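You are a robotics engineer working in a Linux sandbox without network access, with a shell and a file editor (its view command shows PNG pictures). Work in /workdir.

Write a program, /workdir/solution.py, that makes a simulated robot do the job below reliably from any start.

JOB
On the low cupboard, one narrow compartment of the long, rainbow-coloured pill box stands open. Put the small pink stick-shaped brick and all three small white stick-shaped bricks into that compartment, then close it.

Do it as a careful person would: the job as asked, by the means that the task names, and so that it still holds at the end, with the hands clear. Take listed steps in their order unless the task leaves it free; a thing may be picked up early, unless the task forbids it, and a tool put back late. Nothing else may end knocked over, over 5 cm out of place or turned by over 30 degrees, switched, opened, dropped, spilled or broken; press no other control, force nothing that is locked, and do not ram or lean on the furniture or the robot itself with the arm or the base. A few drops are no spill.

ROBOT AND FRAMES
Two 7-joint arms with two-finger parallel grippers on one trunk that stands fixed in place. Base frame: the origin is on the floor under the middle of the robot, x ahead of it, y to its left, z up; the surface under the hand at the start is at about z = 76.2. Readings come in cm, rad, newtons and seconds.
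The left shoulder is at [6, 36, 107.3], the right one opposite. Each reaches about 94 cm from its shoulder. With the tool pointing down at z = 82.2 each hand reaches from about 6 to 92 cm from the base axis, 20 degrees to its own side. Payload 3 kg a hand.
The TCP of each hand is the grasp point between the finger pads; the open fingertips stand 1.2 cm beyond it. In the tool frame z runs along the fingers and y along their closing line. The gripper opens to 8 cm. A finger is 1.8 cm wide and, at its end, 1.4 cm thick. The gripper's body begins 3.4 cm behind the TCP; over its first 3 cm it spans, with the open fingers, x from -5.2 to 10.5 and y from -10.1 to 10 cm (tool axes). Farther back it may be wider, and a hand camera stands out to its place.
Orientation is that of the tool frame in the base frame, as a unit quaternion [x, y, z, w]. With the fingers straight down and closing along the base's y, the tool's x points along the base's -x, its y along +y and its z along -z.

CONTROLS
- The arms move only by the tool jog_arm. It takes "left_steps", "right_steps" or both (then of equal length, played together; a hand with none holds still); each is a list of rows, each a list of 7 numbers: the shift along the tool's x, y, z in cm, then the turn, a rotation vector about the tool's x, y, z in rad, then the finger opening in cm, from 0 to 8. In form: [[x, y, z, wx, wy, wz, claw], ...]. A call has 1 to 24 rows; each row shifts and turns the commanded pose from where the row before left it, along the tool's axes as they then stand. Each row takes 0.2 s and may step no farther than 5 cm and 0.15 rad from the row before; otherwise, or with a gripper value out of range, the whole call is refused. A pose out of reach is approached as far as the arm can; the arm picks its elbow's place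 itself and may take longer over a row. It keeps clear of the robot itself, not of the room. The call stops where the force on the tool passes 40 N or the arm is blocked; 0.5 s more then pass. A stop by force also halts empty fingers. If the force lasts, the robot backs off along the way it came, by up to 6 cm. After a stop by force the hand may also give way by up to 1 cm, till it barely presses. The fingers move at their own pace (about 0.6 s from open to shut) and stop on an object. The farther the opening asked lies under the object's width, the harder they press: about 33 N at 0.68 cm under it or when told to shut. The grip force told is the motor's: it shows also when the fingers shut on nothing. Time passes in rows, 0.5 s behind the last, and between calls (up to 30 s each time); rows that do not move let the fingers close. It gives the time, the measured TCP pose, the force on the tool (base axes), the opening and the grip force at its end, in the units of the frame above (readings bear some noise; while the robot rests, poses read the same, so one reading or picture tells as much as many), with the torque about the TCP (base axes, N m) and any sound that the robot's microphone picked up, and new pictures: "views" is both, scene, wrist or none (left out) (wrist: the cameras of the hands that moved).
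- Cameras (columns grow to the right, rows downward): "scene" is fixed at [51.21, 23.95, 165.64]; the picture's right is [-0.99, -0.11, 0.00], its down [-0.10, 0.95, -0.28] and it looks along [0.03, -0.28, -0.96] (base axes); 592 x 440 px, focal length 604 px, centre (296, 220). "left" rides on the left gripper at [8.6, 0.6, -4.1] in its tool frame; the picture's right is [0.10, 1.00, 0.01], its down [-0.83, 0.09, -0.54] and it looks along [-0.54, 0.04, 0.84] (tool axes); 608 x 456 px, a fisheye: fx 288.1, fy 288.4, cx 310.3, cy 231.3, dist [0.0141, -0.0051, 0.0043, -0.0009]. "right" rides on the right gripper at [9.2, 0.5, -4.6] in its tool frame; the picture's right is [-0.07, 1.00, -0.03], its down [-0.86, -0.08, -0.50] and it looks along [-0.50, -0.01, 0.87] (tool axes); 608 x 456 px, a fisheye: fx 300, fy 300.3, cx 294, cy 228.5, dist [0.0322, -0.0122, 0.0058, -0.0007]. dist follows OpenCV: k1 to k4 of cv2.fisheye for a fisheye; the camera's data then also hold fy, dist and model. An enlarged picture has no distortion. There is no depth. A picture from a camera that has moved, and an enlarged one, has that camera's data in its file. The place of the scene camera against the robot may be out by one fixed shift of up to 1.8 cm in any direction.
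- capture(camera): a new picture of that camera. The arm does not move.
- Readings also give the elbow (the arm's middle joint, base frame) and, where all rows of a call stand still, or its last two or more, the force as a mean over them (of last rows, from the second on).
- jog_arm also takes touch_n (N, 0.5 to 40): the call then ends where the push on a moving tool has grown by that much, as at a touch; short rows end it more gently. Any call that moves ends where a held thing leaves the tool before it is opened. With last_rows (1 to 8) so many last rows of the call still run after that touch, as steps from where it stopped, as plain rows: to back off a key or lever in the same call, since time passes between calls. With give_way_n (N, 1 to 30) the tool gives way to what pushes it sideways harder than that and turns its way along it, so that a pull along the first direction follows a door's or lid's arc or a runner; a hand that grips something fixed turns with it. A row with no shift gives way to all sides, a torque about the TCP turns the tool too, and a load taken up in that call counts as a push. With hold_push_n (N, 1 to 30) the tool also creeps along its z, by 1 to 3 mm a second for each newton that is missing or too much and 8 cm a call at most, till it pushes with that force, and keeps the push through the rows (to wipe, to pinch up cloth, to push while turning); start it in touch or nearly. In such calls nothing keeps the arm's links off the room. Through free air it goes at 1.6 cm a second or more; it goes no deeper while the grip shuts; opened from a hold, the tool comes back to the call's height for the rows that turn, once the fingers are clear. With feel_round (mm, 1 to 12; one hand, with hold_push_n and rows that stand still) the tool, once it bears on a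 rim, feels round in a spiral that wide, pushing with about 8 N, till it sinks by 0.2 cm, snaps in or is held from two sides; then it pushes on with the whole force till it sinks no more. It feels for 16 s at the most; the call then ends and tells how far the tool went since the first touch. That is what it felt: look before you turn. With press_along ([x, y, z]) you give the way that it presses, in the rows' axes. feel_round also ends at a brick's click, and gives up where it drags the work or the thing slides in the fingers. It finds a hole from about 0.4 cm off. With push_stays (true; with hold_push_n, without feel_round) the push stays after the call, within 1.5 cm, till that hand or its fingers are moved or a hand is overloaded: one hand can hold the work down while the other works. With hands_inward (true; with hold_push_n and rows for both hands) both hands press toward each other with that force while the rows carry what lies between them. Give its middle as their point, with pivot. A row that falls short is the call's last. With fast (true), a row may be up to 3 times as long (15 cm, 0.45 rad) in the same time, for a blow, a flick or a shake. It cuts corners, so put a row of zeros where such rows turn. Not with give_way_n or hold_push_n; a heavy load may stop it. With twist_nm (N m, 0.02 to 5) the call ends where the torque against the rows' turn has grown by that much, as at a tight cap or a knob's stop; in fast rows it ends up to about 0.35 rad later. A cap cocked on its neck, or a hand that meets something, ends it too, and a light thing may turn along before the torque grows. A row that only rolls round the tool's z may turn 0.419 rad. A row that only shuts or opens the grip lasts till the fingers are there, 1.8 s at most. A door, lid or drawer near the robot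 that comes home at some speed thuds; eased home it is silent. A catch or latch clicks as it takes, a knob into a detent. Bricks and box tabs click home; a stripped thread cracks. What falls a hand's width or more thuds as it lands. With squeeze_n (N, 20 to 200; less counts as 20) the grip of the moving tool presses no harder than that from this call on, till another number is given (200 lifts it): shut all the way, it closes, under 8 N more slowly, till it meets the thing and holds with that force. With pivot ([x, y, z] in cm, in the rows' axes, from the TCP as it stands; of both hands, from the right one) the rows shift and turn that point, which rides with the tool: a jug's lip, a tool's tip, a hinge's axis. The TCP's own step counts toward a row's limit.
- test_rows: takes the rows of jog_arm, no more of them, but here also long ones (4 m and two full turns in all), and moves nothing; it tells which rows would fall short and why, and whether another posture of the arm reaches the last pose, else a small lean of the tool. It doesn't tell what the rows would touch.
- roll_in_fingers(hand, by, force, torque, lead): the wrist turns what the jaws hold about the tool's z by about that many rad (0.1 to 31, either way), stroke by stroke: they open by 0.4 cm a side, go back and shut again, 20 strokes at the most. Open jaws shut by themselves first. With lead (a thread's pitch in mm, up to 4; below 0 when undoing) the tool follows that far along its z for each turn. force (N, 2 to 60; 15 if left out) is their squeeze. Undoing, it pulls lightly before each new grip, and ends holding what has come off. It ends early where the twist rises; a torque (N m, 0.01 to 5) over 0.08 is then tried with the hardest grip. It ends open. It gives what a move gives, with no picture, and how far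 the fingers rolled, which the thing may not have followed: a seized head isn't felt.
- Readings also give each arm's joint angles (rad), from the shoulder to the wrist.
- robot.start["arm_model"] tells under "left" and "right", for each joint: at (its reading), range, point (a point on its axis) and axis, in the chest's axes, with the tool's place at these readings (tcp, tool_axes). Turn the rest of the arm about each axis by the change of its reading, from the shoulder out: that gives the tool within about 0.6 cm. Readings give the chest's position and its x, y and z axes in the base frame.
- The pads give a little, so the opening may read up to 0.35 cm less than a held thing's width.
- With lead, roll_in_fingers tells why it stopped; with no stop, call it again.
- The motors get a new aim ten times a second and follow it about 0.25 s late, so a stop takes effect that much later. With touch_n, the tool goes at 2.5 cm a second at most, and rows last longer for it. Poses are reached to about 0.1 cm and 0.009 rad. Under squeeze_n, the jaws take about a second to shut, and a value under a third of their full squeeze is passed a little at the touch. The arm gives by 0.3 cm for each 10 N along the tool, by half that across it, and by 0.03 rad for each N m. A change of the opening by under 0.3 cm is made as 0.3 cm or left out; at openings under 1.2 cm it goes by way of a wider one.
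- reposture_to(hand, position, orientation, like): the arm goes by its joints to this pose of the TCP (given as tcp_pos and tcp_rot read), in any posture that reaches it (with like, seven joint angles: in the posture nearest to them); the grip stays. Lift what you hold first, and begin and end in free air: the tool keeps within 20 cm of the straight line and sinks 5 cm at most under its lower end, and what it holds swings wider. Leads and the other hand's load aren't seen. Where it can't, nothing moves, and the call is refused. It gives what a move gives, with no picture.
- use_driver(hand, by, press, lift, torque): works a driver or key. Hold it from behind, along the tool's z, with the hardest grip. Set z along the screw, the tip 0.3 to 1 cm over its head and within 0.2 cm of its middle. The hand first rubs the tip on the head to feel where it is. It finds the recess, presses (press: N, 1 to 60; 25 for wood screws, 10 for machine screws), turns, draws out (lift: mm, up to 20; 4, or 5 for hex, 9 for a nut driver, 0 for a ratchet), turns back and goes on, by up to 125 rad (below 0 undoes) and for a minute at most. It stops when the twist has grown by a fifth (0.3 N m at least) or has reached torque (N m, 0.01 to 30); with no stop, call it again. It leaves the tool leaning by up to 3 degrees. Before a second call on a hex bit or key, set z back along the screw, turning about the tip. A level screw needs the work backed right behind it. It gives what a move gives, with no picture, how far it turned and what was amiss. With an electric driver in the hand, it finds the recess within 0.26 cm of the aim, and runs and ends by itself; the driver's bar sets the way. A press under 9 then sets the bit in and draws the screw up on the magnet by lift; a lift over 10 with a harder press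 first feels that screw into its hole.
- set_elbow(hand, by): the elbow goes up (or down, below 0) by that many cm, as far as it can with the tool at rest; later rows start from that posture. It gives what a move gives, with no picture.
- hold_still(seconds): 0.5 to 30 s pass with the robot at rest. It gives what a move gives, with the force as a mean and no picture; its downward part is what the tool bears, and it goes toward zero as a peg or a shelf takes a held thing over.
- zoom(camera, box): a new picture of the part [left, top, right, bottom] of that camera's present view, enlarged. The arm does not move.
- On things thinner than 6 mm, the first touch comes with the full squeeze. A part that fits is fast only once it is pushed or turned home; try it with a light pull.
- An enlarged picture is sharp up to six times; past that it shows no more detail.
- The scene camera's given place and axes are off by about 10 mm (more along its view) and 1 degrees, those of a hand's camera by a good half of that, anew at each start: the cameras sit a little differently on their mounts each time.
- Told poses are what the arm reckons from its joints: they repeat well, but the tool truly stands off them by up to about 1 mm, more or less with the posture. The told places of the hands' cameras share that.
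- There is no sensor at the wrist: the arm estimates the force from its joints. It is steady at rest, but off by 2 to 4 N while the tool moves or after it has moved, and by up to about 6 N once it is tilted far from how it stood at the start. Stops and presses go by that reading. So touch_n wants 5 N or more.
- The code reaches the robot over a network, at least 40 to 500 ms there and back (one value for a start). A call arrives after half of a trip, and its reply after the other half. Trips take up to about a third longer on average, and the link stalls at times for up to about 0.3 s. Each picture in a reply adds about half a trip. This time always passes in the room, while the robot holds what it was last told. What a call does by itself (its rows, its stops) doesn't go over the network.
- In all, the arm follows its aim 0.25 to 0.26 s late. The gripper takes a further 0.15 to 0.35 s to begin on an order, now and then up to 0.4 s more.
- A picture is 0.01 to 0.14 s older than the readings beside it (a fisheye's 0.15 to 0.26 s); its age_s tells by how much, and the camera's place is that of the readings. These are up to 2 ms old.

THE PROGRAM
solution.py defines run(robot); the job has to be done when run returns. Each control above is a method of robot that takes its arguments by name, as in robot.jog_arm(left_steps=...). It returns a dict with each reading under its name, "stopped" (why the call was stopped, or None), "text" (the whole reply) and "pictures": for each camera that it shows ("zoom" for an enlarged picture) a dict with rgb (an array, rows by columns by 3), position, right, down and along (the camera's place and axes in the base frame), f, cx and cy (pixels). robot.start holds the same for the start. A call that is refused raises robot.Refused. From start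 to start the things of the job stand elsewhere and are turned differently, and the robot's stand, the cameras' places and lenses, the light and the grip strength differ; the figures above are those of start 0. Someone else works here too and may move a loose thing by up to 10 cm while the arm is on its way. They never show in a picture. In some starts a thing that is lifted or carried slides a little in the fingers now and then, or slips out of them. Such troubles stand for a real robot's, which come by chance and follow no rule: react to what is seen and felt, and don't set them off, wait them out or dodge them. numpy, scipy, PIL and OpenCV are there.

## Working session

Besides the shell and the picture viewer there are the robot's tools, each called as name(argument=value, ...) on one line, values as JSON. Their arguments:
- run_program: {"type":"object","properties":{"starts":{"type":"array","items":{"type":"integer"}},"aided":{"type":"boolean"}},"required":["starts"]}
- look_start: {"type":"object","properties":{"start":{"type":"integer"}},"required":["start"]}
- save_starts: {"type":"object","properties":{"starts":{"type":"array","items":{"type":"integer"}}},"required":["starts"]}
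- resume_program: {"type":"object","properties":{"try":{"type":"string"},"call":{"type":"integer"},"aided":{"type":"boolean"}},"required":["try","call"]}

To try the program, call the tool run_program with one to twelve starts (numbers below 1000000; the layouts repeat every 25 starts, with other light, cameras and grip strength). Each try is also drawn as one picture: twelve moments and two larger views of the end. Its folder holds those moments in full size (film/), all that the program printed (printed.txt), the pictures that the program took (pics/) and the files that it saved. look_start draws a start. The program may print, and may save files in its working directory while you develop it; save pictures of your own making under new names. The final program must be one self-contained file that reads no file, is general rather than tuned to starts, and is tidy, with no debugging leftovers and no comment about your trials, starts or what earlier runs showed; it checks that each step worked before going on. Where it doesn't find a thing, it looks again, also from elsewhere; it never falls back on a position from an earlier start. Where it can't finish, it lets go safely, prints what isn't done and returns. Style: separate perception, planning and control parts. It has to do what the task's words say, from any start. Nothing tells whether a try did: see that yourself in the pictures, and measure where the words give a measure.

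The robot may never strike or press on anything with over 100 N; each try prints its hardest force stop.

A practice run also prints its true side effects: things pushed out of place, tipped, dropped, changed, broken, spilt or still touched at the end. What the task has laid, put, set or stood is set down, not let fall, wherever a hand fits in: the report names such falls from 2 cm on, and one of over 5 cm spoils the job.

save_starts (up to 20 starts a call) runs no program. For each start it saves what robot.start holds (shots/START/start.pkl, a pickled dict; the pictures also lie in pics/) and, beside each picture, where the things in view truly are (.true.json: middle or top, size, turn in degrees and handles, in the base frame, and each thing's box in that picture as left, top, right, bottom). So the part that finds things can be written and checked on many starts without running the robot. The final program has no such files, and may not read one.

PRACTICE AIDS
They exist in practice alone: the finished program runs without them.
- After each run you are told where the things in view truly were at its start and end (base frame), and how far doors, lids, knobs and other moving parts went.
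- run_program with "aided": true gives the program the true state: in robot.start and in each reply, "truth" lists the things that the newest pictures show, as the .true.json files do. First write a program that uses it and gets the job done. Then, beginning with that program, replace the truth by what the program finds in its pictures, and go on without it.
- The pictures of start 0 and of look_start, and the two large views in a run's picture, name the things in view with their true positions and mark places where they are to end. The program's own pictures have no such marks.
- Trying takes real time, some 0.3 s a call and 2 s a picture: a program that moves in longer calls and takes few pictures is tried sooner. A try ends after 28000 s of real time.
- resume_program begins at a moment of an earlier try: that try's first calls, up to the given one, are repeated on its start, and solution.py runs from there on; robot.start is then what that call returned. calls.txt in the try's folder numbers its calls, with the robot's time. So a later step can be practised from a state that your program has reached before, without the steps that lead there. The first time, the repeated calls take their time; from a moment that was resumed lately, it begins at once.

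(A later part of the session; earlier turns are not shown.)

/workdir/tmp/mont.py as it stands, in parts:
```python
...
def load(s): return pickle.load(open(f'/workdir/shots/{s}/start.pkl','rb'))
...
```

View /workdir/tmp/m0.png

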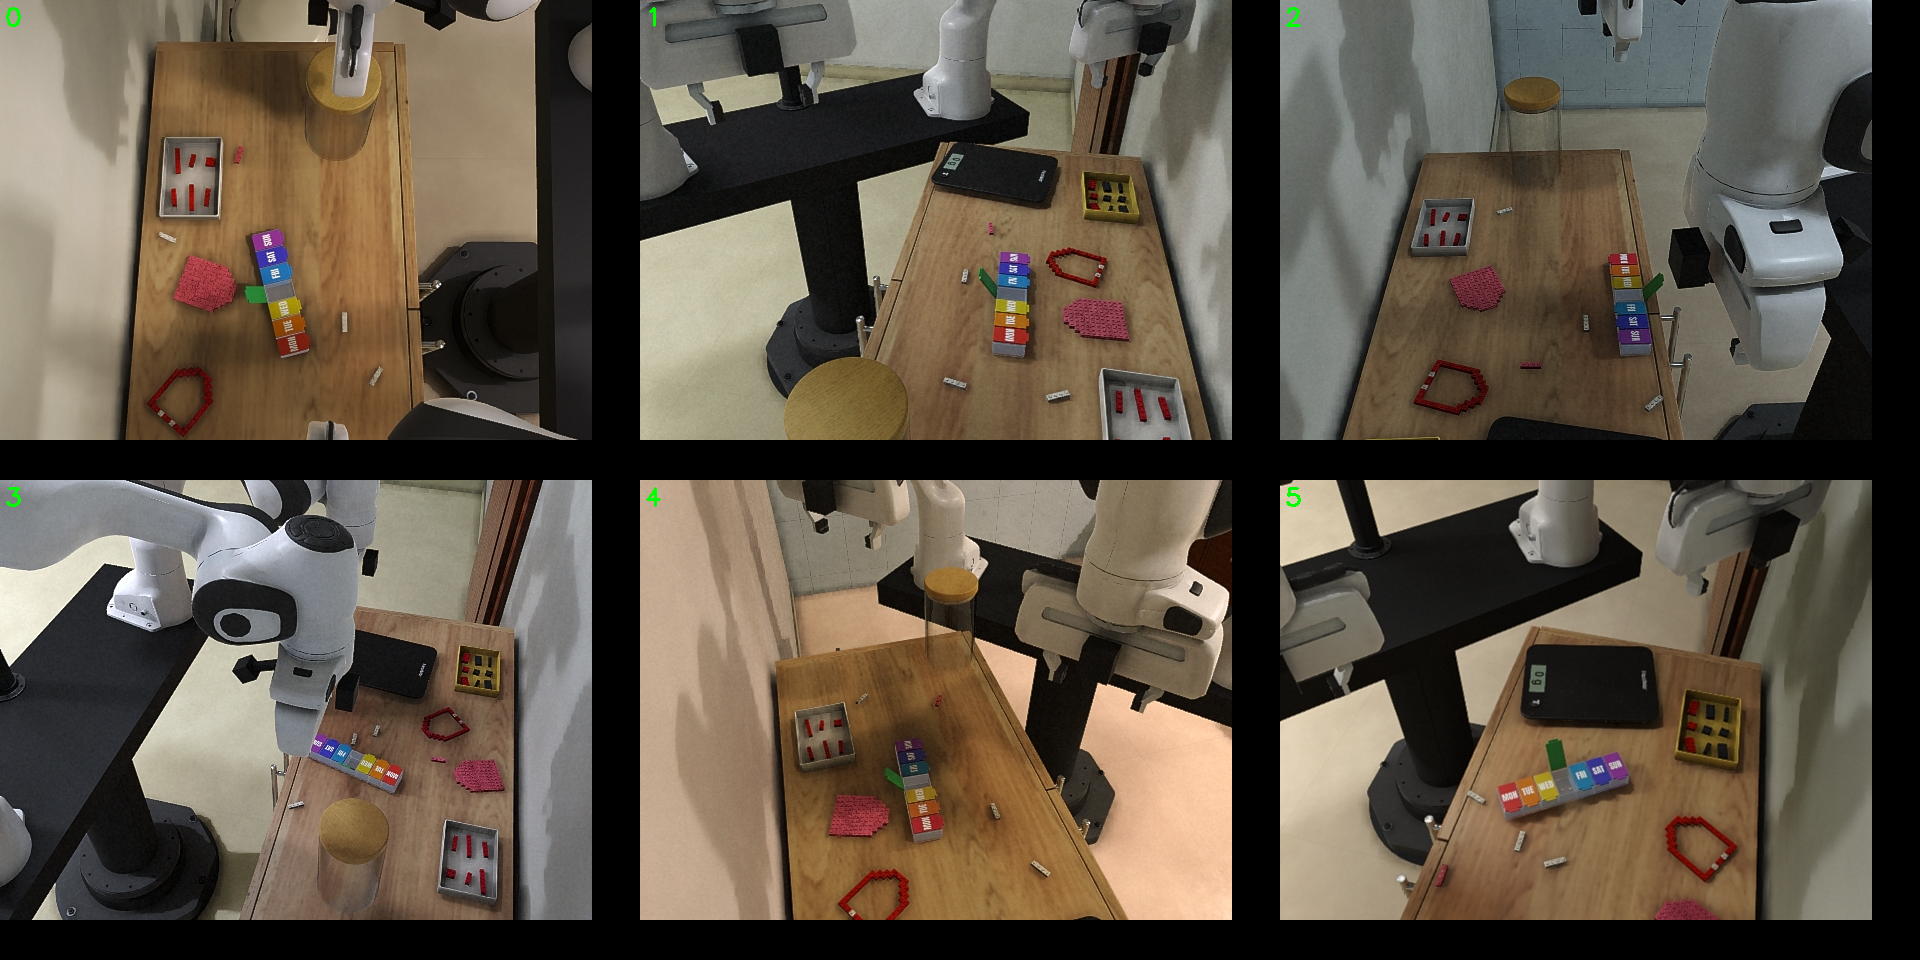

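View /workdir/tmp/m6.png

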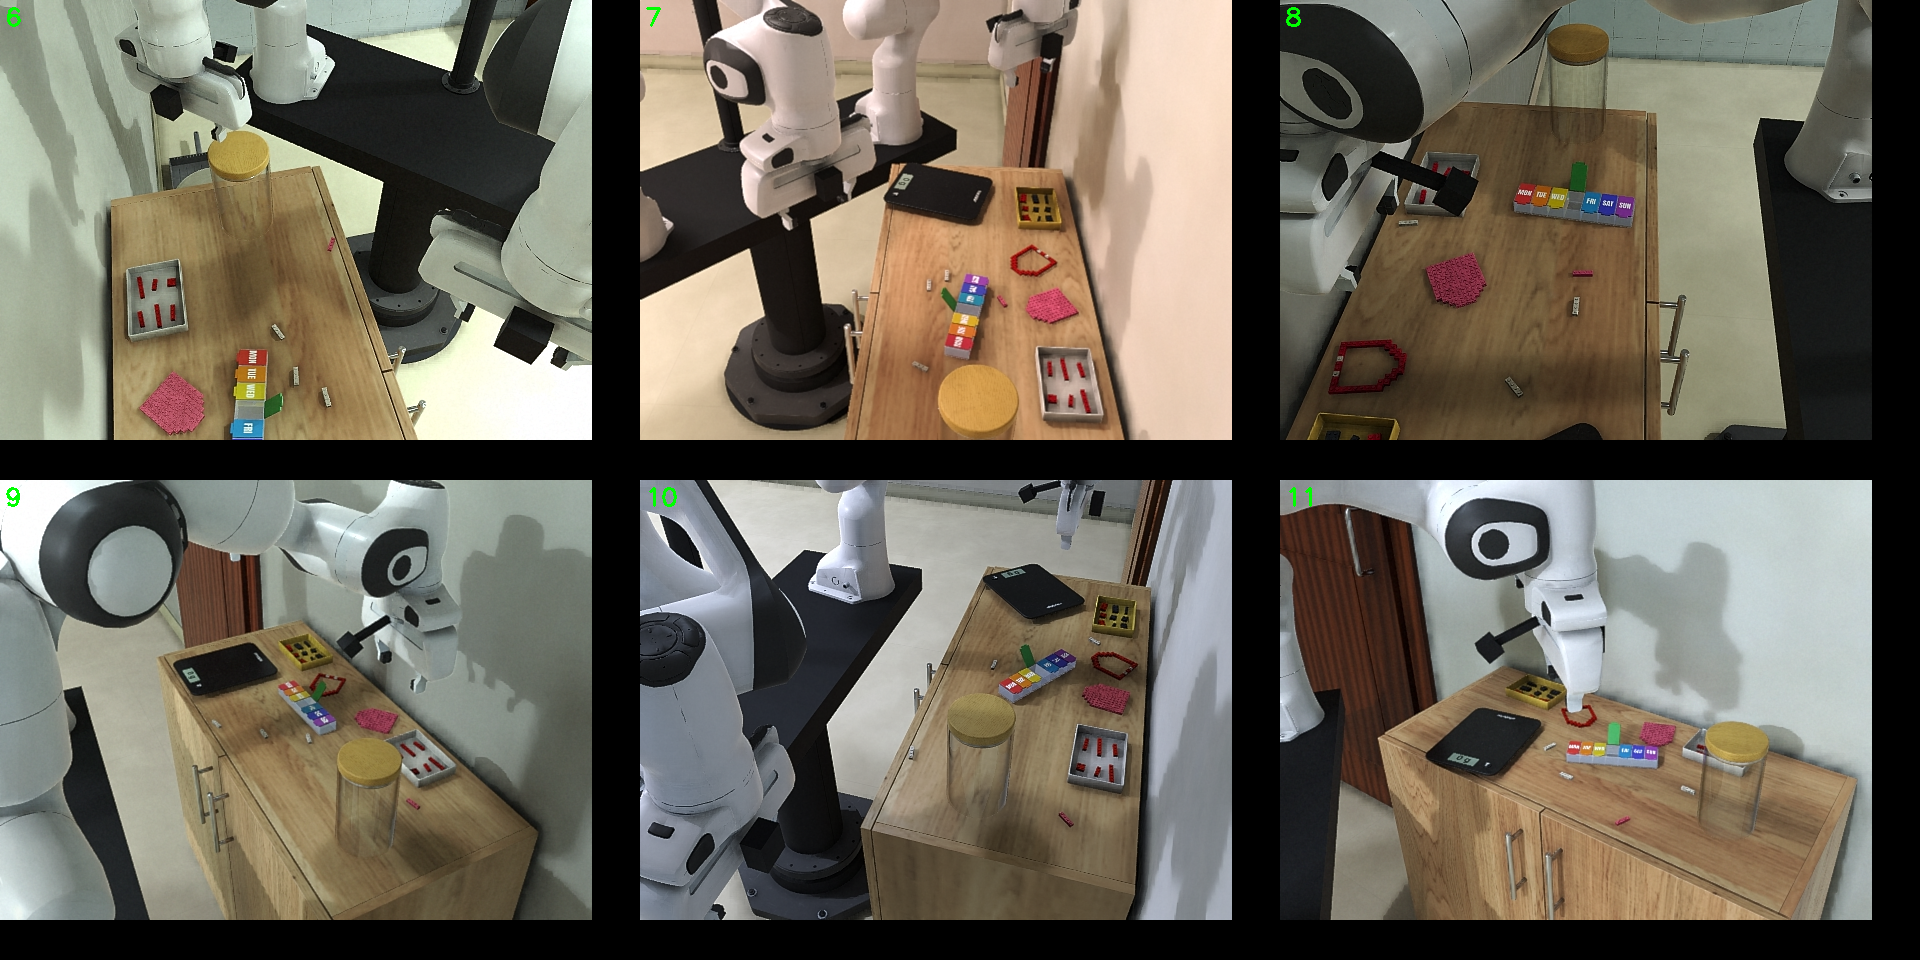

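View /workdir/tmp/m12.png

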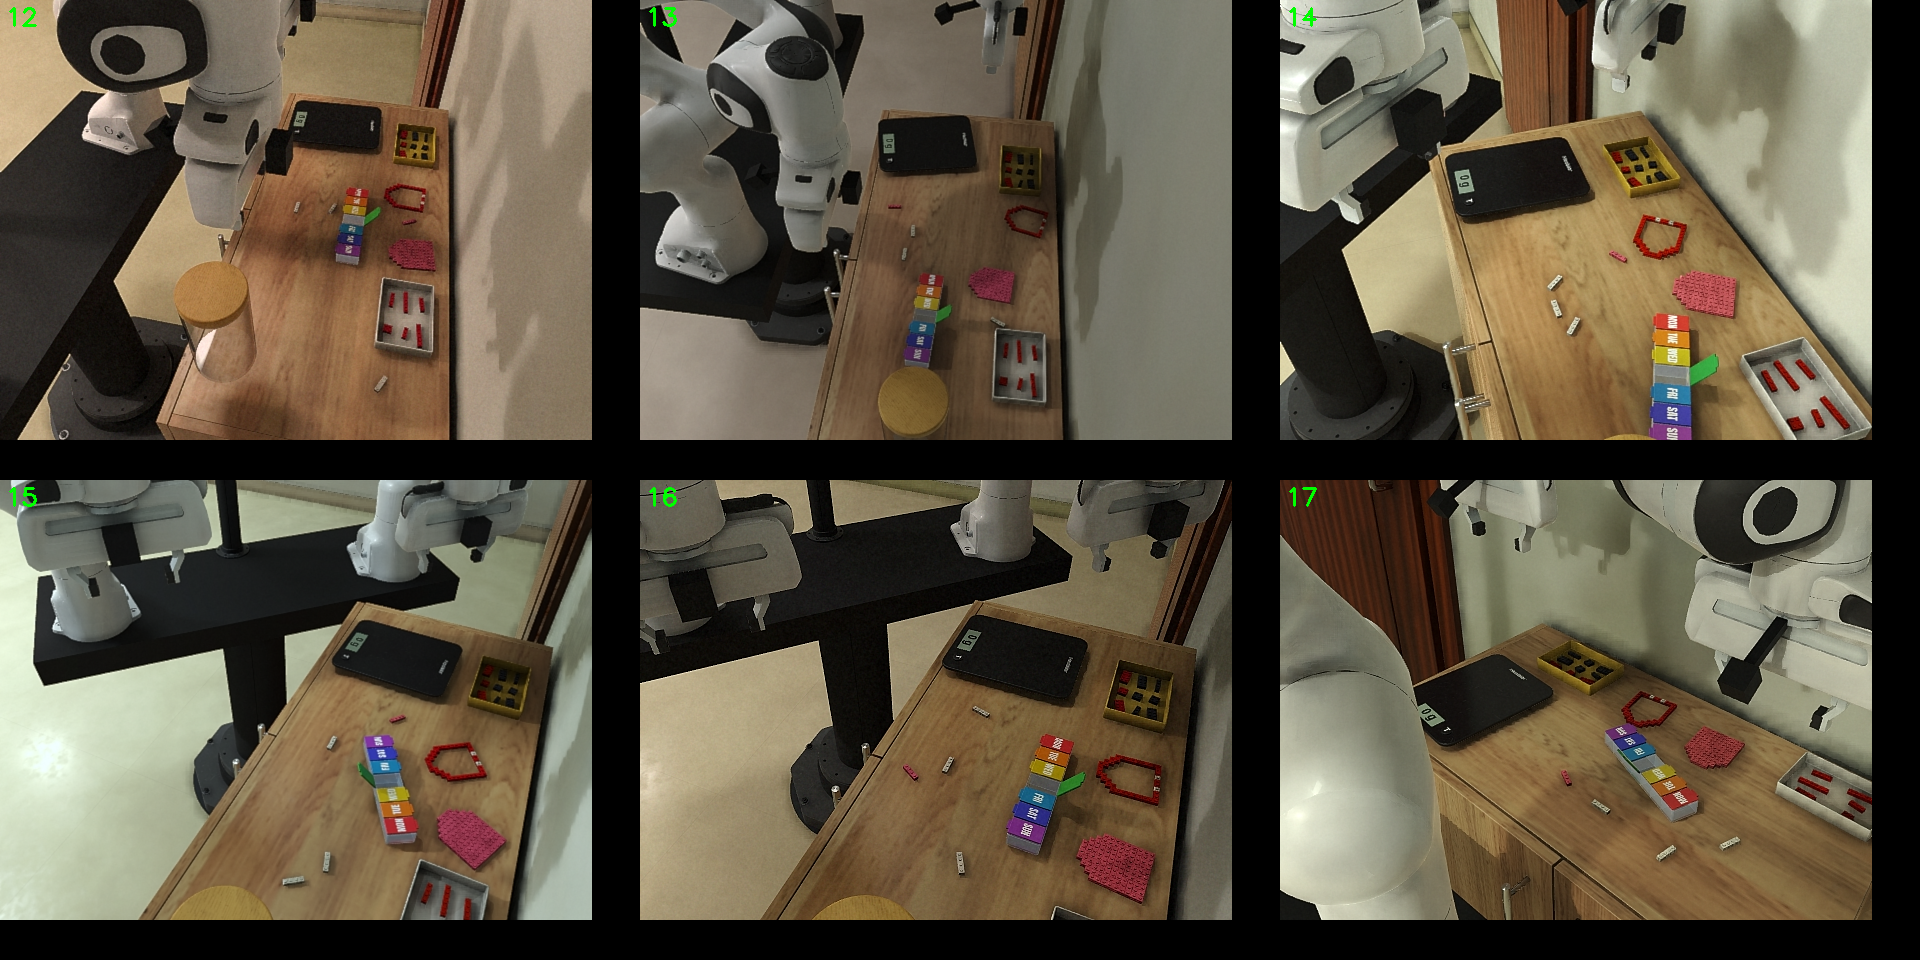

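```bash
cd /workdir; cat > tmp/tab.py <<'E'
import pickle,json,numpy as np
for s in range(20):
    d=pickle.load(open(f'shots/{s}/start.pkl','rb'))
    T=json.load(open(f'shots/{s}/pics/000_scene.true.json'))['things']
    print('==',s,'L',d['left_tcp_pos'],'R',d['right_tcp_pos'],'cam',d['pictures']['scene']['position'],d['pictures']['scene']['f'], [(d['pictures'][c].get('model'),d['pictures'][c]['f'],d['pictures'][c]['rgb'].shape[:2]) for c in ('left','right')])
    print('  bricks',[(t['centre'],t['yaw']) for t in T if t['name']=='four-stud brick'], {(tuple(t['size']),t['tilt']) for t in T if t['name']=='four-stud brick'})
    print('  box',[(t['top'],t['size'],t['yaw']) for t in T if t['name']=='parts box' and 'top' in t], 'flip',[(t['pivot'],t['handles'],t['now']) for t in T if t['name']=='flip' and t['now']>1],'jar',[(t['centre'],t['size']) for t in T if 'jar' in t['name']])
E
python3 tmp/tab.py; cat shots/*/pics/000_scene.true.json | grep -o '"name": "[^"]*"' | sort | uniq -c
```

```text
== 0 L [50.49, 36.38, 100.19] R [51.28, -17.55, 101.68] cam [ 51.21  23.95 165.64] 604.4 [('fisheye', 288.1, (456, 608)), ('fisheye', 300.0, (456, 608))]
  bricks [([66.4, -11.5, 76.4], -98.0), ([42.7, 20.3, 76.4], -117.0), ([75.5, 3.1, 76.4], 163.0), ([47.7, 13.1, 76.4], 96.0)] {((2.8, 0.7, 0.6), 0)}
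  box [([57.6, 9.8, 76.3], [1.8, 3.2], -70.0)] flip [([59.6, 10.5, 78.5], [[61.9, 11.4, 82.1]], 125.0)] jar [([51.5, -16.9, 84.3], [10.0, 10.0, 16.4])]
== 1 L [57.5, 33.38, 100.89] R [60.37, -19.88, 108.95] cam [113.27 -27.61 130.81] 541.1 [('fisheye', 254.4, (456, 608)), ('fisheye', 287.2, (456, 608))]
  bricks [([53.4, 14.0, 75.8], 152.0), ([85.3, 3.0, 75.8], 77.0), ([77.9, -7.0, 75.8], -138.0), ([61.7, 4.0, 75.8], 142.0), ([54.8, 41.8, 76.2], 141.0)] {((2.8, 0.7, 0.6), 0)}
  box [([69.9, 6.7, 75.6], [1.8, 3.2], 143.0)] flip [([68.6, 5.1, 77.8], [[67.2, 3.1, 81.4]], 125.0)] jar []
== 2 L [46.96, 28.44, 104.18] R [47.64, -22.75, 107.37] cam [ 63.64  63.01 142.55] 604.4 [('fisheye', 298.4, (456, 608)), ('fisheye', 302.2, (456, 608))]
  bricks [([64.2, 11.3, 76.3], 172.0), ([49.0, 19.3, 76.3], -146.0), ([66.4, -23.0, 76.3], -162.0), ([55.7, 4.9, 76.3], 84.0)] {((2.8, 0.7, 0.6), 0)}
  box [([48.9, 2.2, 76.1], [1.8, 3.2], 85.0)] flip [([46.8, 2.4, 78.3], [[44.3, 2.6, 81.9]], 125.0)] jar [([59.7, -34.8, 84.2], [10.0, 10.0, 16.4])]
== 3 L [53.86, 23.08, 99.54] R [59.33, -18.05, 108.0] cam [ 74.04 -71.5  168.47] 604.4 [('fisheye', 295.0, (456, 608)), ('fisheye', 292.6, (456, 608))]
  bricks [([77.6, 6.2, 75.8], 6.0), ([64.7, 9.9, 75.8], 86.0), ([54.4, -11.7, 75.8], -146.0), ([60.9, 6.4, 75.8], 93.0)] {((2.8, 0.7, 0.6), 0)}
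  box [([62.2, 0.0, 75.7], [1.8, 3.2], 168.0)] flip [([61.8, -2.0, 77.9], [[61.3, -4.5, 81.5]], 125.0)] jar [([67.0, -23.9, 83.7], [10.0, 10.0, 16.4])]
== 4 L [62.58, 18.72, 104.71] R [56.46, -21.25, 110.6] cam [105.33  24.83 141.61] 512.7 [('fisheye', 298.3, (456, 608)), ('fisheye', 276.2, (456, 608))]
  bricks [([48.5, -10.8, 76.7], -162.0), ([70.3, 19.2, 76.7], -103.0), ([55.6, -23.3, 76.7], -2.0), ([65.1, 9.5, 76.7], 47.0)] {((2.8, 0.7, 0.6), 0)}
  box [([67.9, -2.9, 76.6], [1.8, 3.2], -136.0)] flip [([69.4, -4.4, 78.8], [[71.1, -6.2, 82.4]], 125.0)] jar [([35.7, -15.9, 84.6], [10.0, 10.0, 16.4])]
== 5 L [62.21, 20.91, 107.68] R [51.2, -24.66, 102.88] cam [ 95.45 -23.23 142.97] 557.8 [('fisheye', 272.4, (456, 608)), ('fisheye', 293.7, (456, 608))]
  bricks [([61.0, -18.2, 75.3], -44.0), ([53.1, -9.4, 75.3], -156.0), ([67.3, -5.2, 75.3], -107.0), ([62.3, -7.6, 75.3], 133.0)] {((2.8, 0.7, 0.6), 0)}
  box [([58.5, 1.8, 75.2], [1.8, 3.2], 77.0)] flip [([56.5, 2.2, 77.4], [[54.1, 2.8, 81.0]], 125.0)] jar []
== 6 L [61.98, 26.92, 106.66] R [48.86, -23.69, 100.1] cam [ 92.11  22.38 151.6 ] 524.2 [('fisheye', 263.5, (456, 608)), ('fisheye', 278.8, (456, 608))]
  bricks [([41.8, -2.6, 75.5], -166.0), ([66.1, 4.9, 75.5], 34.0), ([61.4, -1.4, 75.5], 67.0), ([66.5, 10.4, 75.5], 45.0), ([67.6, -17.9, 75.9], 41.0), ([71.2, -21.5, 75.9], 52.0)] {((2.8, 0.7, 0.6), 0)}
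  box [([74.4, 2.3, 75.3], [1.8, 3.2], 31.0)] flip [([73.3, 4.1, 77.5], [[72.0, 6.2, 81.1]], 125.0)] jar [([45.0, -19.0, 83.4], [10.0, 10.0, 16.4])]
== 7 L [54.21, 29.51, 109.8] R [55.09, -18.58, 102.89] cam [121.85 -57.13 158.05] 604.4 [('fisheye', 287.9, (456, 608)), ('fisheye', 294.6, (456, 608))]
  bricks [([70.2, 8.8, 76.0], 162.0), ([58.4, 5.7, 76.0], 135.0), ([71.4, -12.5, 76.0], -162.0), ([58.0, 1.4, 76.0], 135.0)] {((2.8, 0.7, 0.6), 0)}
  box [([68.7, 1.0, 75.8], [1.8, 3.2], 124.0)] flip [([67.0, -0.2, 78.0], [[64.9, -1.5, 81.6]], 125.0)] jar []
== 8 L [62.23, 15.12, 101.56] R [55.51, -29.72, 103.03] cam [ 36.79  48.65 141.07] 590.6 [('fisheye', 264.6, (456, 608)), ('fisheye', 265.3, (456, 608))]
  bricks [([44.8, -3.9, 76.6], 9.0), ([50.6, 14.8, 76.6], -43.0), ([72.3, -10.0, 76.6], 13.0), ([44.9, 2.0, 76.6], 93.0)] {((2.8, 0.7, 0.6), 0)}
  box [([47.7, -16.5, 76.5], [1.8, 3.2], 177.0)] flip [([47.6, -18.6, 78.6], [[47.5, -21.1, 82.3]], 125.0)] jar [([50.2, -37.9, 84.5], [10.0, 10.0, 16.4])]
== 9 L [50.2, 30.24, 110.14] R [61.37, -18.69, 105.06] cam [ 13.56 -84.28 154.49] 604.4 [('fisheye', 294.6, (456, 608)), ('fisheye', 278.3, (456, 608))]
  bricks [([65.5, -20.8, 76.2], 103.0), ([40.6, 17.6, 76.2], 105.0), ([56.4, 4.4, 76.2], -104.0), ([48.6, 10.0, 76.2], 92.0), ([70.3, -8.1, 76.6], 89.0), ([75.4, -7.9, 76.6], 100.0)] {((2.8, 0.7, 0.6), 0)}
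  box [([60.2, 13.9, 76.1], [1.8, 3.2], -85.0)] flip [([62.3, 14.1, 78.2], [[64.8, 14.4, 81.9]], 125.0)] jar [([53.6, -23.8, 84.1], [10.0, 10.0, 16.4])]
== 10 L [56.93, 24.58, 101.65] R [38.05, -63.1, 100.79] cam [ 65.85 -89.68 152.9 ] 604.4 [('fisheye', 293.1, (456, 608)), ('fisheye', 282.3, (456, 608))]
  bricks [([68.0, -26.0, 77.2], -40.0), ([65.6, 24.9, 77.2], 149.0), ([39.6, -20.1, 77.2], -76.0), ([46.8, 9.6, 77.2], 92.0)] {((2.8, 0.7, 0.6), 0)}
  box [([56.5, 8.0, 77.0], [1.8, 3.2], 58.0)] flip [([54.7, 9.1, 79.2], [[52.6, 10.4, 82.9]], 125.0)] jar []
== 11 L [60.37, 18.44, 106.28] R [54.69, -32.73, 110.88] cam [  37.02 -102.38  148.63] 604.4 [('fisheye', 299.5, (456, 608)), ('fisheye', 275.9, (456, 608))]
  bricks [([67.0, -24.1, 76.9], -163.0), ([60.6, 2.4, 76.9], -156.0), ([81.8, -19.7, 76.9], -56.0), ([61.1, -8.5, 76.9], 129.0), ([63.0, 29.8, 77.3], 128.0)] {((2.8, 0.7, 0.6), 0)}
  box [([71.6, -5.6, 76.8], [1.8, 3.2], -25.0)] flip [([72.5, -3.7, 79.0], [[73.5, -1.5, 82.6]], 125.0)] jar []
== 12 L [43.81, 31.26, 104.71] R [50.31, -12.46, 108.33] cam [ 67.05 -48.82 144.38] 483.1 [('fisheye', 299.3, (456, 608)), ('fisheye', 292.3, (456, 608))]
  bricks [([72.2, 18.3, 75.8], -151.0), ([56.5, 18.4, 75.8], -106.0), ([70.5, -16.9, 75.8], -115.0), ([49.2, 17.0, 75.8], 91.0)] {((2.8, 0.7, 0.6), 0)}
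  box [([61.3, 14.4, 75.6], [1.8, 3.2], -88.0)] flip [([63.4, 14.4, 77.8], [[65.9, 14.5, 81.5]], 125.0)] jar [([45.6, -17.5, 83.7], [10.0, 10.0, 16.4])]
== 13 L [55.56, -10.6, 109.73] R [33.75, -49.65, 106.88] cam [  57.34 -102.6   176.33] 604.4 [('fisheye', 281.1, (456, 608)), ('fisheye', 272.1, (456, 608))]
  bricks [([38.2, -23.5, 77.2], -172.0), ([43.0, -29.5, 77.2], 97.0), ([61.7, -48.3, 77.2], -25.0), ([42.1, -35.5, 77.2], 91.0)] {((2.8, 0.7, 0.6), 0)}
  box [([48.3, -49.8, 77.1], [1.8, 3.2], -92.0)] flip [([50.4, -49.9, 79.3], [[52.9, -50.0, 82.9]], 125.0)] jar []
== 14 L [57.72, 19.97, 101.8] R [50.74, -17.87, 107.61] cam [ 82.89 -46.21 138.25] 604.4 [('fisheye', 268.9, (456, 608)), ('fisheye', 284.6, (456, 608))]
  bricks [([60.6, 11.2, 75.6], 169.0), ([60.6, -3.2, 75.6], -88.0), ([54.8, 2.4, 75.6], 83.0), ([57.2, -1.6, 75.6], 135.0)] {((2.8, 0.7, 0.6), 0)}
  box [([74.9, -5.7, 75.5], [1.8, 3.2], -70.0)] flip [([76.9, -4.9, 77.7], [[79.2, -4.1, 81.3]], 125.0)] jar []
== 15 L [46.29, 23.21, 99.14] R [51.32, -25.43, 107.79] cam [109.77 -25.07 137.54] 510.5 [('fisheye', 262.1, (456, 608)), ('fisheye', 303.9, (456, 608))]
  bricks [([55.8, 12.0, 75.5], 95.0), ([78.2, -14.5, 75.5], -100.0), ([77.1, -9.4, 75.5], -27.0), ([57.3, -0.8, 75.5], 136.0)] {((2.8, 0.7, 0.6), 0)}
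  box [([68.7, 3.7, 75.4], [1.8, 3.2], 166.0)] flip [([68.2, 1.7, 77.6], [[67.6, -0.7, 81.2]], 125.0)] jar []
== 16 L [59.63, 23.48, 101.01] R [57.65, -28.81, 102.45] cam [108.47 -26.94 135.62] 549.2 [('fisheye', 283.6, (456, 608)), ('fisheye', 301.8, (456, 608))]
  bricks [([62.5, -9.2, 75.9], -167.0), ([55.6, 5.4, 75.9], 28.0), ([78.0, -8.9, 75.9], 161.0), ([63.4, -3.8, 75.9], 134.0), ([61.9, 34.5, 76.3], 133.0)] {((2.8, 0.7, 0.6), 0)}
  box [([72.9, 5.5, 75.8], [1.8, 3.2], -47.0)] flip [([74.4, 7.0, 78.0], [[76.3, 8.7, 81.6]], 125.0)] jar []
== 17 L [48.08, -6.74, 103.12] R [40.34, -53.66, 100.79] cam [ -7.24 -71.38 134.  ] 604.4 [('fisheye', 273.3, (456, 608)), ('fisheye', 298.1, (456, 608))]
  bricks [([38.6, -28.0, 75.5], 60.0), ([36.7, -46.4, 75.5], 170.0), ([43.3, -51.5, 75.5], -20.0), ([37.5, -35.3, 75.5], 88.0)] {((2.8, 0.7, 0.6), 0)}
  box [([47.0, -36.2, 75.3], [1.8, 3.2], 68.0)] flip [([45.0, -35.4, 77.5], [[42.7, -34.4, 81.1]], 125.0)] jar [([42.8, -72.4, 83.4], [10.0, 10.0, 16.4])]
== 18 L [50.04, 16.78, 103.35] R [57.11, -27.05, 104.7] cam [ 32.62 -58.98 131.36] 604.4 [('fisheye', 270.2, (456, 608)), ('fisheye', 292.5, (456, 608))]
  bricks [([60.5, -17.2, 75.3], -21.0), ([51.5, 11.0, 75.3], -118.0), ([67.4, 4.9, 75.3], 160.0), ([57.6, -2.8, 75.3], 129.0)] {((2.8, 0.7, 0.6), 0)}
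  box [([70.7, -10.5, 75.2], [1.8, 3.2], 141.0)] flip [([69.3, -12.2, 77.4], [[67.8, -14.1, 81.0]], 125.0)] jar []
== 19 L [62.15, 11.31, 98.77] R [54.18, -37.18, 103.25] cam [ 92.62 -53.91 134.05] 604.4 [('fisheye', 277.8, (456, 608)), ('fisheye', 269.6, (456, 608))]
  bricks [([61.5, -1.1, 75.4], -9.0), ([51.6, -0.3, 75.4], 109.0), ([71.3, -6.8, 75.4], -139.0), ([57.0, -4.4, 75.4], 128.0)] {((2.8, 0.7, 0.6), 0)}
  box [([63.7, -18.9, 75.3], [1.8, 3.2], -43.0)] flip [([65.1, -17.3, 77.4], [[66.8, -15.5, 81.1]], 125.0)] jar []
      1 "name": "brick roof slab"
      5 "name": "closed brick ring"
     60 "name": "flip"
     87 "name": "four-stud brick"
      9 "name": "glass storage jar"
     10 "name": "kitchen scale tare button"
      7 "name": "kitchen scale"
     12 "name": "lid"
     20 "name": "parts box"
      3 "name": "pill box"
      4 "name": "six-stud brick"
     12 "name": "sorting tray"
     36 "name": "square brick"
     15 "name": "three-stud brick"
     39 "name": "wide brick"
```

```bash
cd /workdir; cat > tmp/tab2.py <<'E'
import pickle,json,numpy as np
seen={}
for s in range(20):
  for c in ('scene','left','right'):
    T=json.load(open(f'shots/{s}/pics/000_{c}.true.json'))['things']
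    for t in T:
        k=t['name']
        if seen.get(k,0)<3 and k not in('flip',) and c=='scene':
            seen[k]=seen.get(k,0)+1; print(s,t)
        elif k not in seen and k!='flip':
            seen[k]=1; print(s,c,t)
for s in range(20):
    T=json.load(open(f'shots/{s}/pics/000_scene.true.json'))['things']
    b=[t for t in T if t['name']=='parts box'][0]
    y=np.radians(b['yaw']);R=np.array([[np.cos(y),np.sin(y),0],[-np.sin(y),np.cos(y),0],[0,0,1]])
    for t in T:
        if t['name']=='flip' and s<8: print(s,[np.round(R@(np.array(p)-b['top']),2).tolist() for p in (t['pivot'],t['centre'],t['handles'][0])],t['now'])
E
python3 tmp/tab2.py
```

```text
0 {'name': 'four-stud brick', 'centre': [66.4, -11.5, 76.4], 'size': [2.8, 0.7, 0.6], 'yaw': -98.0, 'tilt': 0, 'foot_top_z': [76.1, 76.7], 'box': [235, 146, 244, 164]}
0 {'name': 'parts box', 'top': [57.6, 9.8, 76.3], 'size': [1.8, 3.2], 'yaw': -70.0}
0 {'name': 'four-stud brick', 'centre': [42.7, 20.3, 76.4], 'size': [2.8, 0.7, 0.6], 'yaw': -117.0, 'tilt': 0, 'foot_top_z': [76.1, 76.7], 'box': [369, 367, 383, 386]}
0 {'name': 'four-stud brick', 'centre': [75.5, 3.1, 76.4], 'size': [2.8, 0.7, 0.6], 'yaw': 163.0, 'tilt': 0, 'foot_top_z': [76.1, 76.7], 'box': [158, 232, 177, 243]}
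0 {'name': 'lid', 'centre': [51.5, -16.9, 92.9], 'size': [10.0, 10.0, 2.5], 'yaw': -130.0, 'tilt': 0, 'foot_top_z': [91.6, 94.1], 'box': [306, 44, 381, 116]}
0 {'name': 'glass storage jar', 'centre': [51.5, -16.9, 84.3], 'size': [10.0, 10.0, 16.4], 'yaw': -130.0, 'tilt': 0, 'foot_top_z': [76.1, 92.5], 'box': [305, 87, 378, 161]}
0 {'name': 'kitchen scale', 'centre': [49.0, 42.0, 77.0], 'size': [17.0, 22.0, 1.8], 'yaw': -92.0, 'tilt': 0, 'foot_top_z': [76.1, 77.9]}
0 {'name': 'kitchen scale tare button', 'centre': [40.2, 36.7, 78.1], 'handles': [[40.2, 36.7, 78.2]], 'moves': 'slides', 'axis': [0.0, 0.0, -1.0], 'now': -0.0, 'shut_open': [0.0, 0.2]}
0 {'name': 'square brick', 'centre': [65.5, 40.0, 76.8], 'size': [1.4, 1.4, 0.6], 'yaw': 86.0, 'tilt': 0, 'foot_top_z': [76.5, 77.1]}
0 {'name': 'wide brick', 'centre': [66.0, 36.2, 76.8], 'size': [2.8, 1.4, 0.6], 'yaw': 109.0, 'tilt': 0, 'foot_top_z': [76.5, 77.1]}
0 {'name': 'wide brick', 'centre': [65.0, 43.8, 76.8], 'size': [2.8, 1.4, 0.6], 'yaw': 88.0, 'tilt': 0, 'foot_top_z': [76.5, 77.1]}
0 {'name': 'square brick', 'centre': [67.8, 40.0, 76.8], 'size': [1.4, 1.4, 0.6], 'yaw': 84.0, 'tilt': 0, 'foot_top_z': [76.5, 77.1]}
0 {'name': 'three-stud brick', 'centre': [68.5, 36.5, 76.8], 'size': [2.1, 0.7, 0.6], 'yaw': 82.0, 'tilt': 0, 'foot_top_z': [76.5, 77.1]}
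1 {'name': 'parts box', 'top': [69.9, 6.7, 75.6], 'size': [1.8, 3.2], 'yaw': 143.0}
1 {'name': 'wide brick', 'centre': [57.7, 33.2, 76.2], 'size': [2.8, 1.4, 0.6], 'yaw': 155.0, 'tilt': 0, 'foot_top_z': [75.9, 76.5], 'box': [449, 203, 461, 210]}
1 {'name': 'three-stud brick', 'centre': [59.3, 35.2, 76.2], 'size': [2.1, 0.7, 0.6], 'yaw': 128.0, 'tilt': 0, 'foot_top_z': [75.9, 76.5]}
1 {'name': 'square brick', 'centre': [54.6, 35.5, 76.2], 'size': [1.4, 1.4, 0.6], 'yaw': 132.0, 'tilt': 0, 'foot_top_z': [75.9, 76.5], 'box': [449, 193, 458, 201]}
1 {'name': 'sorting tray', 'centre': [56.2, 37.4, 76.6], 'size': [13.0, 9.0, 2.2], 'yaw': 142.0, 'tilt': 0, 'foot_top_z': [75.5, 77.7], 'box': [441, 171, 500, 224]}
2 {'name': 'parts box', 'top': [48.9, 2.2, 76.1], 'size': [1.8, 3.2], 'yaw': 85.0}
2 {'name': 'lid', 'centre': [59.7, -34.8, 92.7], 'size': [10.0, 10.0, 2.5], 'yaw': -106.0, 'tilt': 0, 'foot_top_z': [91.4, 94.0], 'box': [224, 77, 280, 114]}
2 {'name': 'kitchen scale tare button', 'centre': [51.5, 27.6, 77.9], 'handles': [[51.5, 27.6, 78.0]], 'moves': 'slides', 'axis': [0.0, 0.0, -1.0], 'now': -0.0, 'shut_open': [0.0, 0.2]}
2 {'name': 'glass storage jar', 'centre': [59.7, -34.8, 84.2], 'size': [10.0, 10.0, 16.4], 'yaw': -106.0, 'tilt': 0, 'foot_top_z': [76.0, 92.4], 'box': [224, 97, 282, 187]}
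2 {'name': 'kitchen scale', 'centre': [61.3, 30.3, 76.9], 'size': [17.0, 22.0, 1.8], 'yaw': -107.0, 'tilt': 0, 'foot_top_z': [76.0, 77.8], 'box': [206, 416, 382, 440]}
3 {'name': 'lid', 'centre': [67.0, -23.9, 92.2], 'size': [10.0, 10.0, 2.5], 'yaw': -42.0, 'tilt': 0, 'foot_top_z': [91.0, 93.5], 'box': [319, 318, 389, 385]}
3 {'name': 'kitchen scale tare button', 'centre': [52.8, 24.1, 77.4], 'handles': [[52.8, 24.1, 77.6]], 'moves': 'slides', 'axis': [0.0, 0.0, -1.0], 'now': -0.0, 'shut_open': [0.0, 0.2]}
3 {'name': 'kitchen scale', 'centre': [61.7, 29.0, 76.4], 'size': [17.0, 22.0, 1.8], 'yaw': -93.0, 'tilt': 0, 'foot_top_z': [75.5, 77.3], 'box': [348, 149, 437, 219]}
3 {'name': 'glass storage jar', 'centre': [67.0, -23.9, 83.7], 'size': [10.0, 10.0, 16.4], 'yaw': -42.0, 'tilt': 0, 'foot_top_z': [75.5, 91.9], 'box': [317, 357, 387, 434]}
3 {'name': 'pill box', 'centre': [62.2, 0.0, 76.6], 'size': [18.4, 4.2, 2.2], 'yaw': 168.0, 'tilt': 0, 'foot_top_z': [75.5, 77.7], 'box': [307, 261, 403, 313]}
3 {'name': 'closed brick ring', 'centre': [77.2, 15.1, 75.8], 'size': [7.0, 8.4, 0.6], 'yaw': -46.0, 'tilt': 0, 'foot_top_z': [75.5, 76.1], 'box': [421, 227, 470, 262]}
4 {'name': 'three-stud brick', 'centre': [65.2, -24.9, 77.1], 'size': [2.1, 0.7, 0.6], 'yaw': 37.0, 'tilt': 0, 'foot_top_z': [76.8, 77.4], 'box': [179, 240, 184, 251]}
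5 {'name': 'sorting tray', 'centre': [61.8, 26.3, 76.1], 'size': [13.0, 9.0, 2.2], 'yaw': 133.0, 'tilt': 0, 'foot_top_z': [75.0, 77.2], 'box': [394, 209, 461, 291]}
6 {'name': 'six-stud brick', 'centre': [66.8, -25.6, 75.9], 'size': [4.2, 0.7, 0.6], 'yaw': 50.0, 'tilt': 0, 'foot_top_z': [75.6, 76.2], 'box': [137, 276, 145, 299]}
6 {'name': 'sorting tray', 'centre': [67.2, -21.7, 76.3], 'size': [13.0, 9.0, 2.2], 'yaw': 45.0, 'tilt': 0, 'foot_top_z': [75.2, 77.4], 'box': [126, 259, 188, 342]}
6 {'name': 'six-stud brick', 'centre': [69.3, -19.5, 75.9], 'size': [4.2, 0.7, 0.6], 'yaw': 48.0, 'tilt': 0, 'foot_top_z': [75.6, 76.2], 'box': [154, 304, 162, 328]}
8 {'name': 'closed brick ring', 'centre': [68.7, 14.3, 76.6], 'size': [7.0, 8.4, 0.6], 'yaw': -79.0, 'tilt': 0, 'foot_top_z': [76.3, 76.9], 'box': [48, 339, 127, 395]}
9 {'name': 'six-stud brick', 'centre': [75.5, -13.9, 76.6], 'size': [4.2, 0.7, 0.6], 'yaw': 98.0, 'tilt': 0, 'foot_top_z': [76.3, 76.9], 'box': [428, 277, 446, 291]}
10 {'name': 'closed brick ring', 'centre': [70.1, 17.9, 77.2], 'size': [7.0, 8.4, 0.6], 'yaw': -116.0, 'tilt': 0, 'foot_top_z': [76.9, 77.5], 'box': [451, 172, 498, 201]}
12 {'name': 'pill box', 'centre': [61.3, 14.4, 76.6], 'size': [18.4, 4.2, 2.2], 'yaw': -88.0, 'tilt': 0, 'foot_top_z': [75.5, 77.7], 'box': [336, 198, 368, 265]}
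13 {'name': 'pill box', 'centre': [48.3, -49.8, 78.0], 'size': [18.4, 4.2, 2.2], 'yaw': -92.0, 'tilt': 0, 'foot_top_z': [76.9, 79.1], 'box': [265, 278, 304, 369]}
19 {'name': 'brick roof slab', 'centre': [78.6, 6.7, 75.4], 'size': [7.0, 8.4, 0.6], 'yaw': -103.0, 'tilt': 0, 'foot_top_z': [75.1, 75.7], 'box': [520, 300, 592, 360]}
0 [[0.03, 2.12, 2.2], [-0.03, 3.42, 3.9], [-0.03, 4.59, 5.8]] 125.0
0 [[-7.85, 2.11, 2.2], [-7.82, -0.13, 2.3], [-7.84, -2.25, 2.1]] -0.0
1 [[0.08, 2.06, 2.2], [-0.03, 3.36, 4.0], [-0.01, 4.5, 5.8]] 125.0
2 [[0.02, 2.11, 2.2], [0.0, 3.41, 4.0], [-0.0, 4.62, 5.8]] 125.0
2 [[7.85, 2.09, 2.2], [7.84, -0.12, 2.3], [7.83, -2.33, 2.2]] -0.0
2 [[5.24, 2.06, 2.2], [5.23, -0.14, 2.3], [5.23, -2.35, 2.2]] -0.0
2 [[-7.82, 2.13, 2.2], [-7.82, -0.08, 2.3], [-7.83, -2.29, 2.2]] -0.0
2 [[2.63, 2.04, 2.2], [2.62, -0.07, 2.3], [2.61, -2.28, 2.2]] -0.0
2 [[-5.21, 2.15, 2.2], [-5.22, -0.05, 2.3], [-5.22, -2.26, 2.2]] -0.0
2 [[-2.59, 2.08, 2.2], [-2.6, -0.13, 2.3], [-2.61, -2.34, 2.2]] -0.0
3 [[-0.02, 2.04, 2.2], [-0.0, 3.37, 3.9], [-0.06, 4.59, 5.8]] 125.0
3 [[7.74, 2.05, 2.2], [7.81, -0.18, 2.2], [7.76, -2.34, 2.1]] -0.0
3 [[5.19, 2.02, 2.2], [5.14, -0.13, 2.2], [5.21, -2.37, 2.1]] -0.0
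3 [[2.52, 2.07, 2.2], [2.59, -0.16, 2.2], [2.54, -2.32, 2.1]] -0.0
3 [[-2.59, 2.11, 2.2], [-2.63, -0.15, 2.2], [-2.68, -2.31, 2.1]] -0.0
4 [[-0.04, 2.12, 2.2], [-0.06, 3.39, 3.9], [-0.01, 4.6, 5.8]] 125.0
4 [[-7.82, 2.13, 2.2], [-7.85, -0.07, 2.2], [-7.88, -2.26, 2.1]] -0.0
4 [[-5.2, 2.1, 2.2], [-5.23, -0.09, 2.2], [-5.26, -2.28, 2.1]] -0.0
4 [[-2.58, 2.08, 2.2], [-2.61, -0.12, 2.2], [-2.65, -2.31, 2.1]] -0.0
4 [[7.81, 2.05, 2.2], [7.78, -0.15, 2.2], [7.75, -2.34, 2.1]] -0.0
4 [[2.58, 2.1, 2.2], [2.55, -0.1, 2.2], [2.59, -2.36, 2.1]] -0.0
5 [[-0.06, 2.04, 2.2], [0.04, 3.4, 3.9], [-0.02, 4.51, 5.8]] 125.0
5 [[-7.77, 2.11, 2.2], [-7.79, -0.05, 2.2], [-7.9, -2.23, 2.1]] -0.0
5 [[7.75, 1.99, 2.2], [7.74, -0.16, 2.2], [7.74, -2.42, 2.1]] -0.0
6 [[-0.02, 2.11, 2.2], [-0.05, 3.41, 4.0], [-0.05, 4.58, 5.8]] 125.0
7 [[-0.04, 2.08, 2.2], [-0.01, 3.38, 4.0], [0.05, 4.55, 5.8]] 125.0
7 [[-7.75, 2.09, 2.2], [-7.77, -0.07, 2.3], [-7.83, -2.32, 2.2]] -0.0
7 [[-5.17, 2.16, 2.2], [-5.16, -0.14, 2.3], [-5.17, -2.3, 2.2]] -0.0
7 [[-2.57, 2.09, 2.2], [-2.58, -0.07, 2.3], [-2.65, -2.32, 2.2]] -0.0
```

```bash
cd /workdir; mkdir -p dev; cat > dev/base.py <<'E'
import numpy as np, cv2, pickle, time, os
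from scipy.spatial.transform import Rotation as Rot
def down(yaw, tilt=0.0):
    # tool x along heading yaw, z down; tilt about tool y
    c,s=np.cos(yaw),np.sin(yaw)
    R=np.array([[c,s,0],[s,-c,0],[0,0,-1.0]])
    return R@Rot.from_rotvec([0,tilt,0]).as_matrix()
class X:
    def __init__(s,robot):
        s.r=robot; s.last=robot.start; s.claw={'left':8.0,'right':8.0}; s.n=0; s.truth=robot.start.get('truth')
    def pose(s,h):
        return np.array(s.last[h+'_tcp_pos']),Rot.from_quat(s.last[h+'_tcp_rot']).as_matrix()
    def upd(s,r):
        if 'left_tcp_pos' in r or 'right_tcp_pos' in r: s.last={**s.last,**r}
        if r.get('truth'): s.truth=r['truth']
        return r
    def rows(s,h,way,claw,step=4.0,turn=0.14):
        p,R=s.pose(h); rows=[]
        for p1,R1 in way:
            p1=np.array(p1,float)
            w=Rot.from_matrix(R.T@R1).as_rotvec()
            n=max(1,int(np.ceil(max(np.linalg.norm(p1-p)/step,np.linalg.norm(w)/turn))))
            d=(p1-p)/n; dR=Rot.from_rotvec(w/n).as_matrix()
            for i in range(n):
                rows.append([*map(float,R.T@d),*map(float,w/n),claw]); R=R@dR
            p=p1
        return rows
    def go(s,h,p,R=None,claw=None,step=4.0,**k):
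        return s.path(h,[(p,s.pose(h)[1] if R is None else R)],claw,step,**k)
    def path(s,h,way,claw=None,step=4.0,**k):
        if claw is not None: s.claw[h]=claw
        rows=s.rows(h,way,s.claw[h],step)
        for i in range(0,len(rows),24):
            r=s.upd(s.r.jog_arm(**{h+'_steps':rows[i:i+24]},**k))
            if r['stopped']: break
        q,Q=s.pose(h)
        print('go',h,np.round(way[-1][0],2),'err',np.round(q-way[-1][0],2),np.round(Rot.from_matrix(Q.T@way[-1][1]).as_rotvec(),3),'F',r[h+'_contact_force'],'gap',r[h+'_finger_gap'],'t',r['clock'],r['stopped'],r.get('sound'))
        return r
    def grip(s,h,claw,**k):
        s.claw[h]=claw
        r=s.upd(s.r.jog_arm(**{h+'_steps':[[0,0,0,0,0,0,claw]]},**k))
        print('grip',claw,r[h+'_finger_gap'],r[h+'_grip_force'],r['clock'],r['stopped']);return r
    def keep(s,name,pic,cam):
        s.n+=1
        d=dict(pic); d['cam']=cam; d['truth']=s.truth
        d['state']={k:v for k,v in s.last.items() if k not in('pictures','truth','text')}
        pickle.dump(d,open(f'p{s.n:03d}_{name}.pkl','wb'))
        return pic
    def cap(s,cam,name):
        return s.keep(name,s.upd(s.r.capture(camera=cam))['pictures'][cam],cam)
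    def zoom(s,cam,box,name):
        return s.keep(name,s.upd(s.r.zoom(camera=cam,box=[int(v) for v in box]))['pictures']['zoom'],cam)
def proj(c,P):
    d=(np.asarray(P,float)-c['position'])@np.array([c['right'],c['down'],c['along']]).T
    if c.get('model')=='fisheye':
        r=np.hypot(d[...,0],d[...,1]); th=np.arctan2(r,d[...,2]); k=c['dist']
        g=th*(1+k[0]*th**2+k[1]*th**4+k[2]*th**6+k[3]*th**8)/np.maximum(r,1e-9)
    else: g=1/d[...,2]
    return np.stack([c['cx']+c['f']*d[...,0]*g,c['cy']+c.get('fy',c['f'])*d[...,1]*g],-1)
E
cat dev/base.py > solution.py; cat >> solution.py <<'E'
def run(robot):
    x=X(robot); print(os.getcwd(), type(x.truth))
    T=x.truth if isinstance(x.truth,list) else x.truth['things']
    sc=robot.start['pictures']['scene']
    box=[t for t in T if t['name']=='parts box'][0]
    br=[t for t in T if t['name']=='four-stud brick']
    u,v=proj(sc,box['top'])
    t0=time.time()
    r=robot.zoom(camera='scene',box=[int(u-50),int(v-37),int(u+50),int(v+37)]); print(r['text'], r.keys(), {k:(v if k!='rgb' else v.shape) for k,v in r['pictures']['zoom'].items()},time.time()-t0)
    x.zoom('scene',[140,130,420,410],'sq')
    x.zoom('scene',[140,220,436,440],'half')
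    h='left'; z0=76.1
    B=np.array(box['top']); by=np.radians(box['yaw'])
    r=x.go(h,[52,15,z0+22],down(np.pi)); print(r['text']); print(r.keys())
    x.cap(h,'high')
    p=x.zoom(h,[150,20,454,248],'highz'); print({k:(v if k!='rgb' else v.shape) for k,v in p.items()})
    x.go(h,[58,10,z0+22],down(np.pi,0.5)); x.cap(h,'hightilt')
    x.go(h,[58,12,z0+20],down(np.pi/2,0.3)); x.cap(h,'highturn')
    b=br[3]; c=np.array(b['centre']); yaw=np.radians(b['yaw'])
    x.go(h,[c[0],c[1],z0+6],down(yaw),claw=2.5); x.cap(h,'hover')
    x.zoom(h,[190,200,430,380],'hoverz')
    x.go(h,[c[0],c[1],z0+2.0],down(yaw)); x.cap(h,'low')
    r=x.go(h,[c[0],c[1],z0+0.5],down(yaw),step=0.15,touch_n=5); print(r['text'])
    p,R=x.pose(h)
    x.go(h,p+[0,0,0.3],down(yaw))
    r=x.grip(h,0,squeeze_n=20); print(r['text'])
    pic=x.cap(h,'grip')
    u,v=proj(sc,p); x.zoom('scene',[u-50,v-37,u+50,v+37],'gripscene')
    x.go(h,[c[0],c[1],z0+5],down(yaw))
    pic=x.cap(h,'lift'); u,v=proj(pic,x.pose(h)[0]); print(u,v)
    x.zoom(h,[u-70,v-70,u+70,v+35],'liftz')
    ex=np.array([np.cos(by),np.sin(by),0]); ey=np.array([-np.sin(by),np.cos(by),0])
    R=down(by-np.pi/2)
    x.go(h,[B[0],B[1],z0+5],R); x.cap(h,'overbox'); x.zoom(h,[u-120,v-140,u+120,v+40],'overboxz')
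    r=x.go(h,[B[0],B[1],z0+3],R,step=0.15,touch_n=5); print(r['text'])
    p,_=x.pose(h); x.go(h,p+[0,0,0.2],R)
    x.zoom(h,[u-120,v-140,u+120,v+40],'atbox')
    r=x.grip(h,1.3); print(r['text'])
    x.zoom(h,[u-120,v-140,u+120,v+40],'released')
    x.go(h,B+[0,0,8]+ey*5,R,claw=8); x.cap(h,'lookin')
    print([t for t in x.truth if t['name'] in('four-stud brick','parts box')])
E
```

```text
(no output)
```

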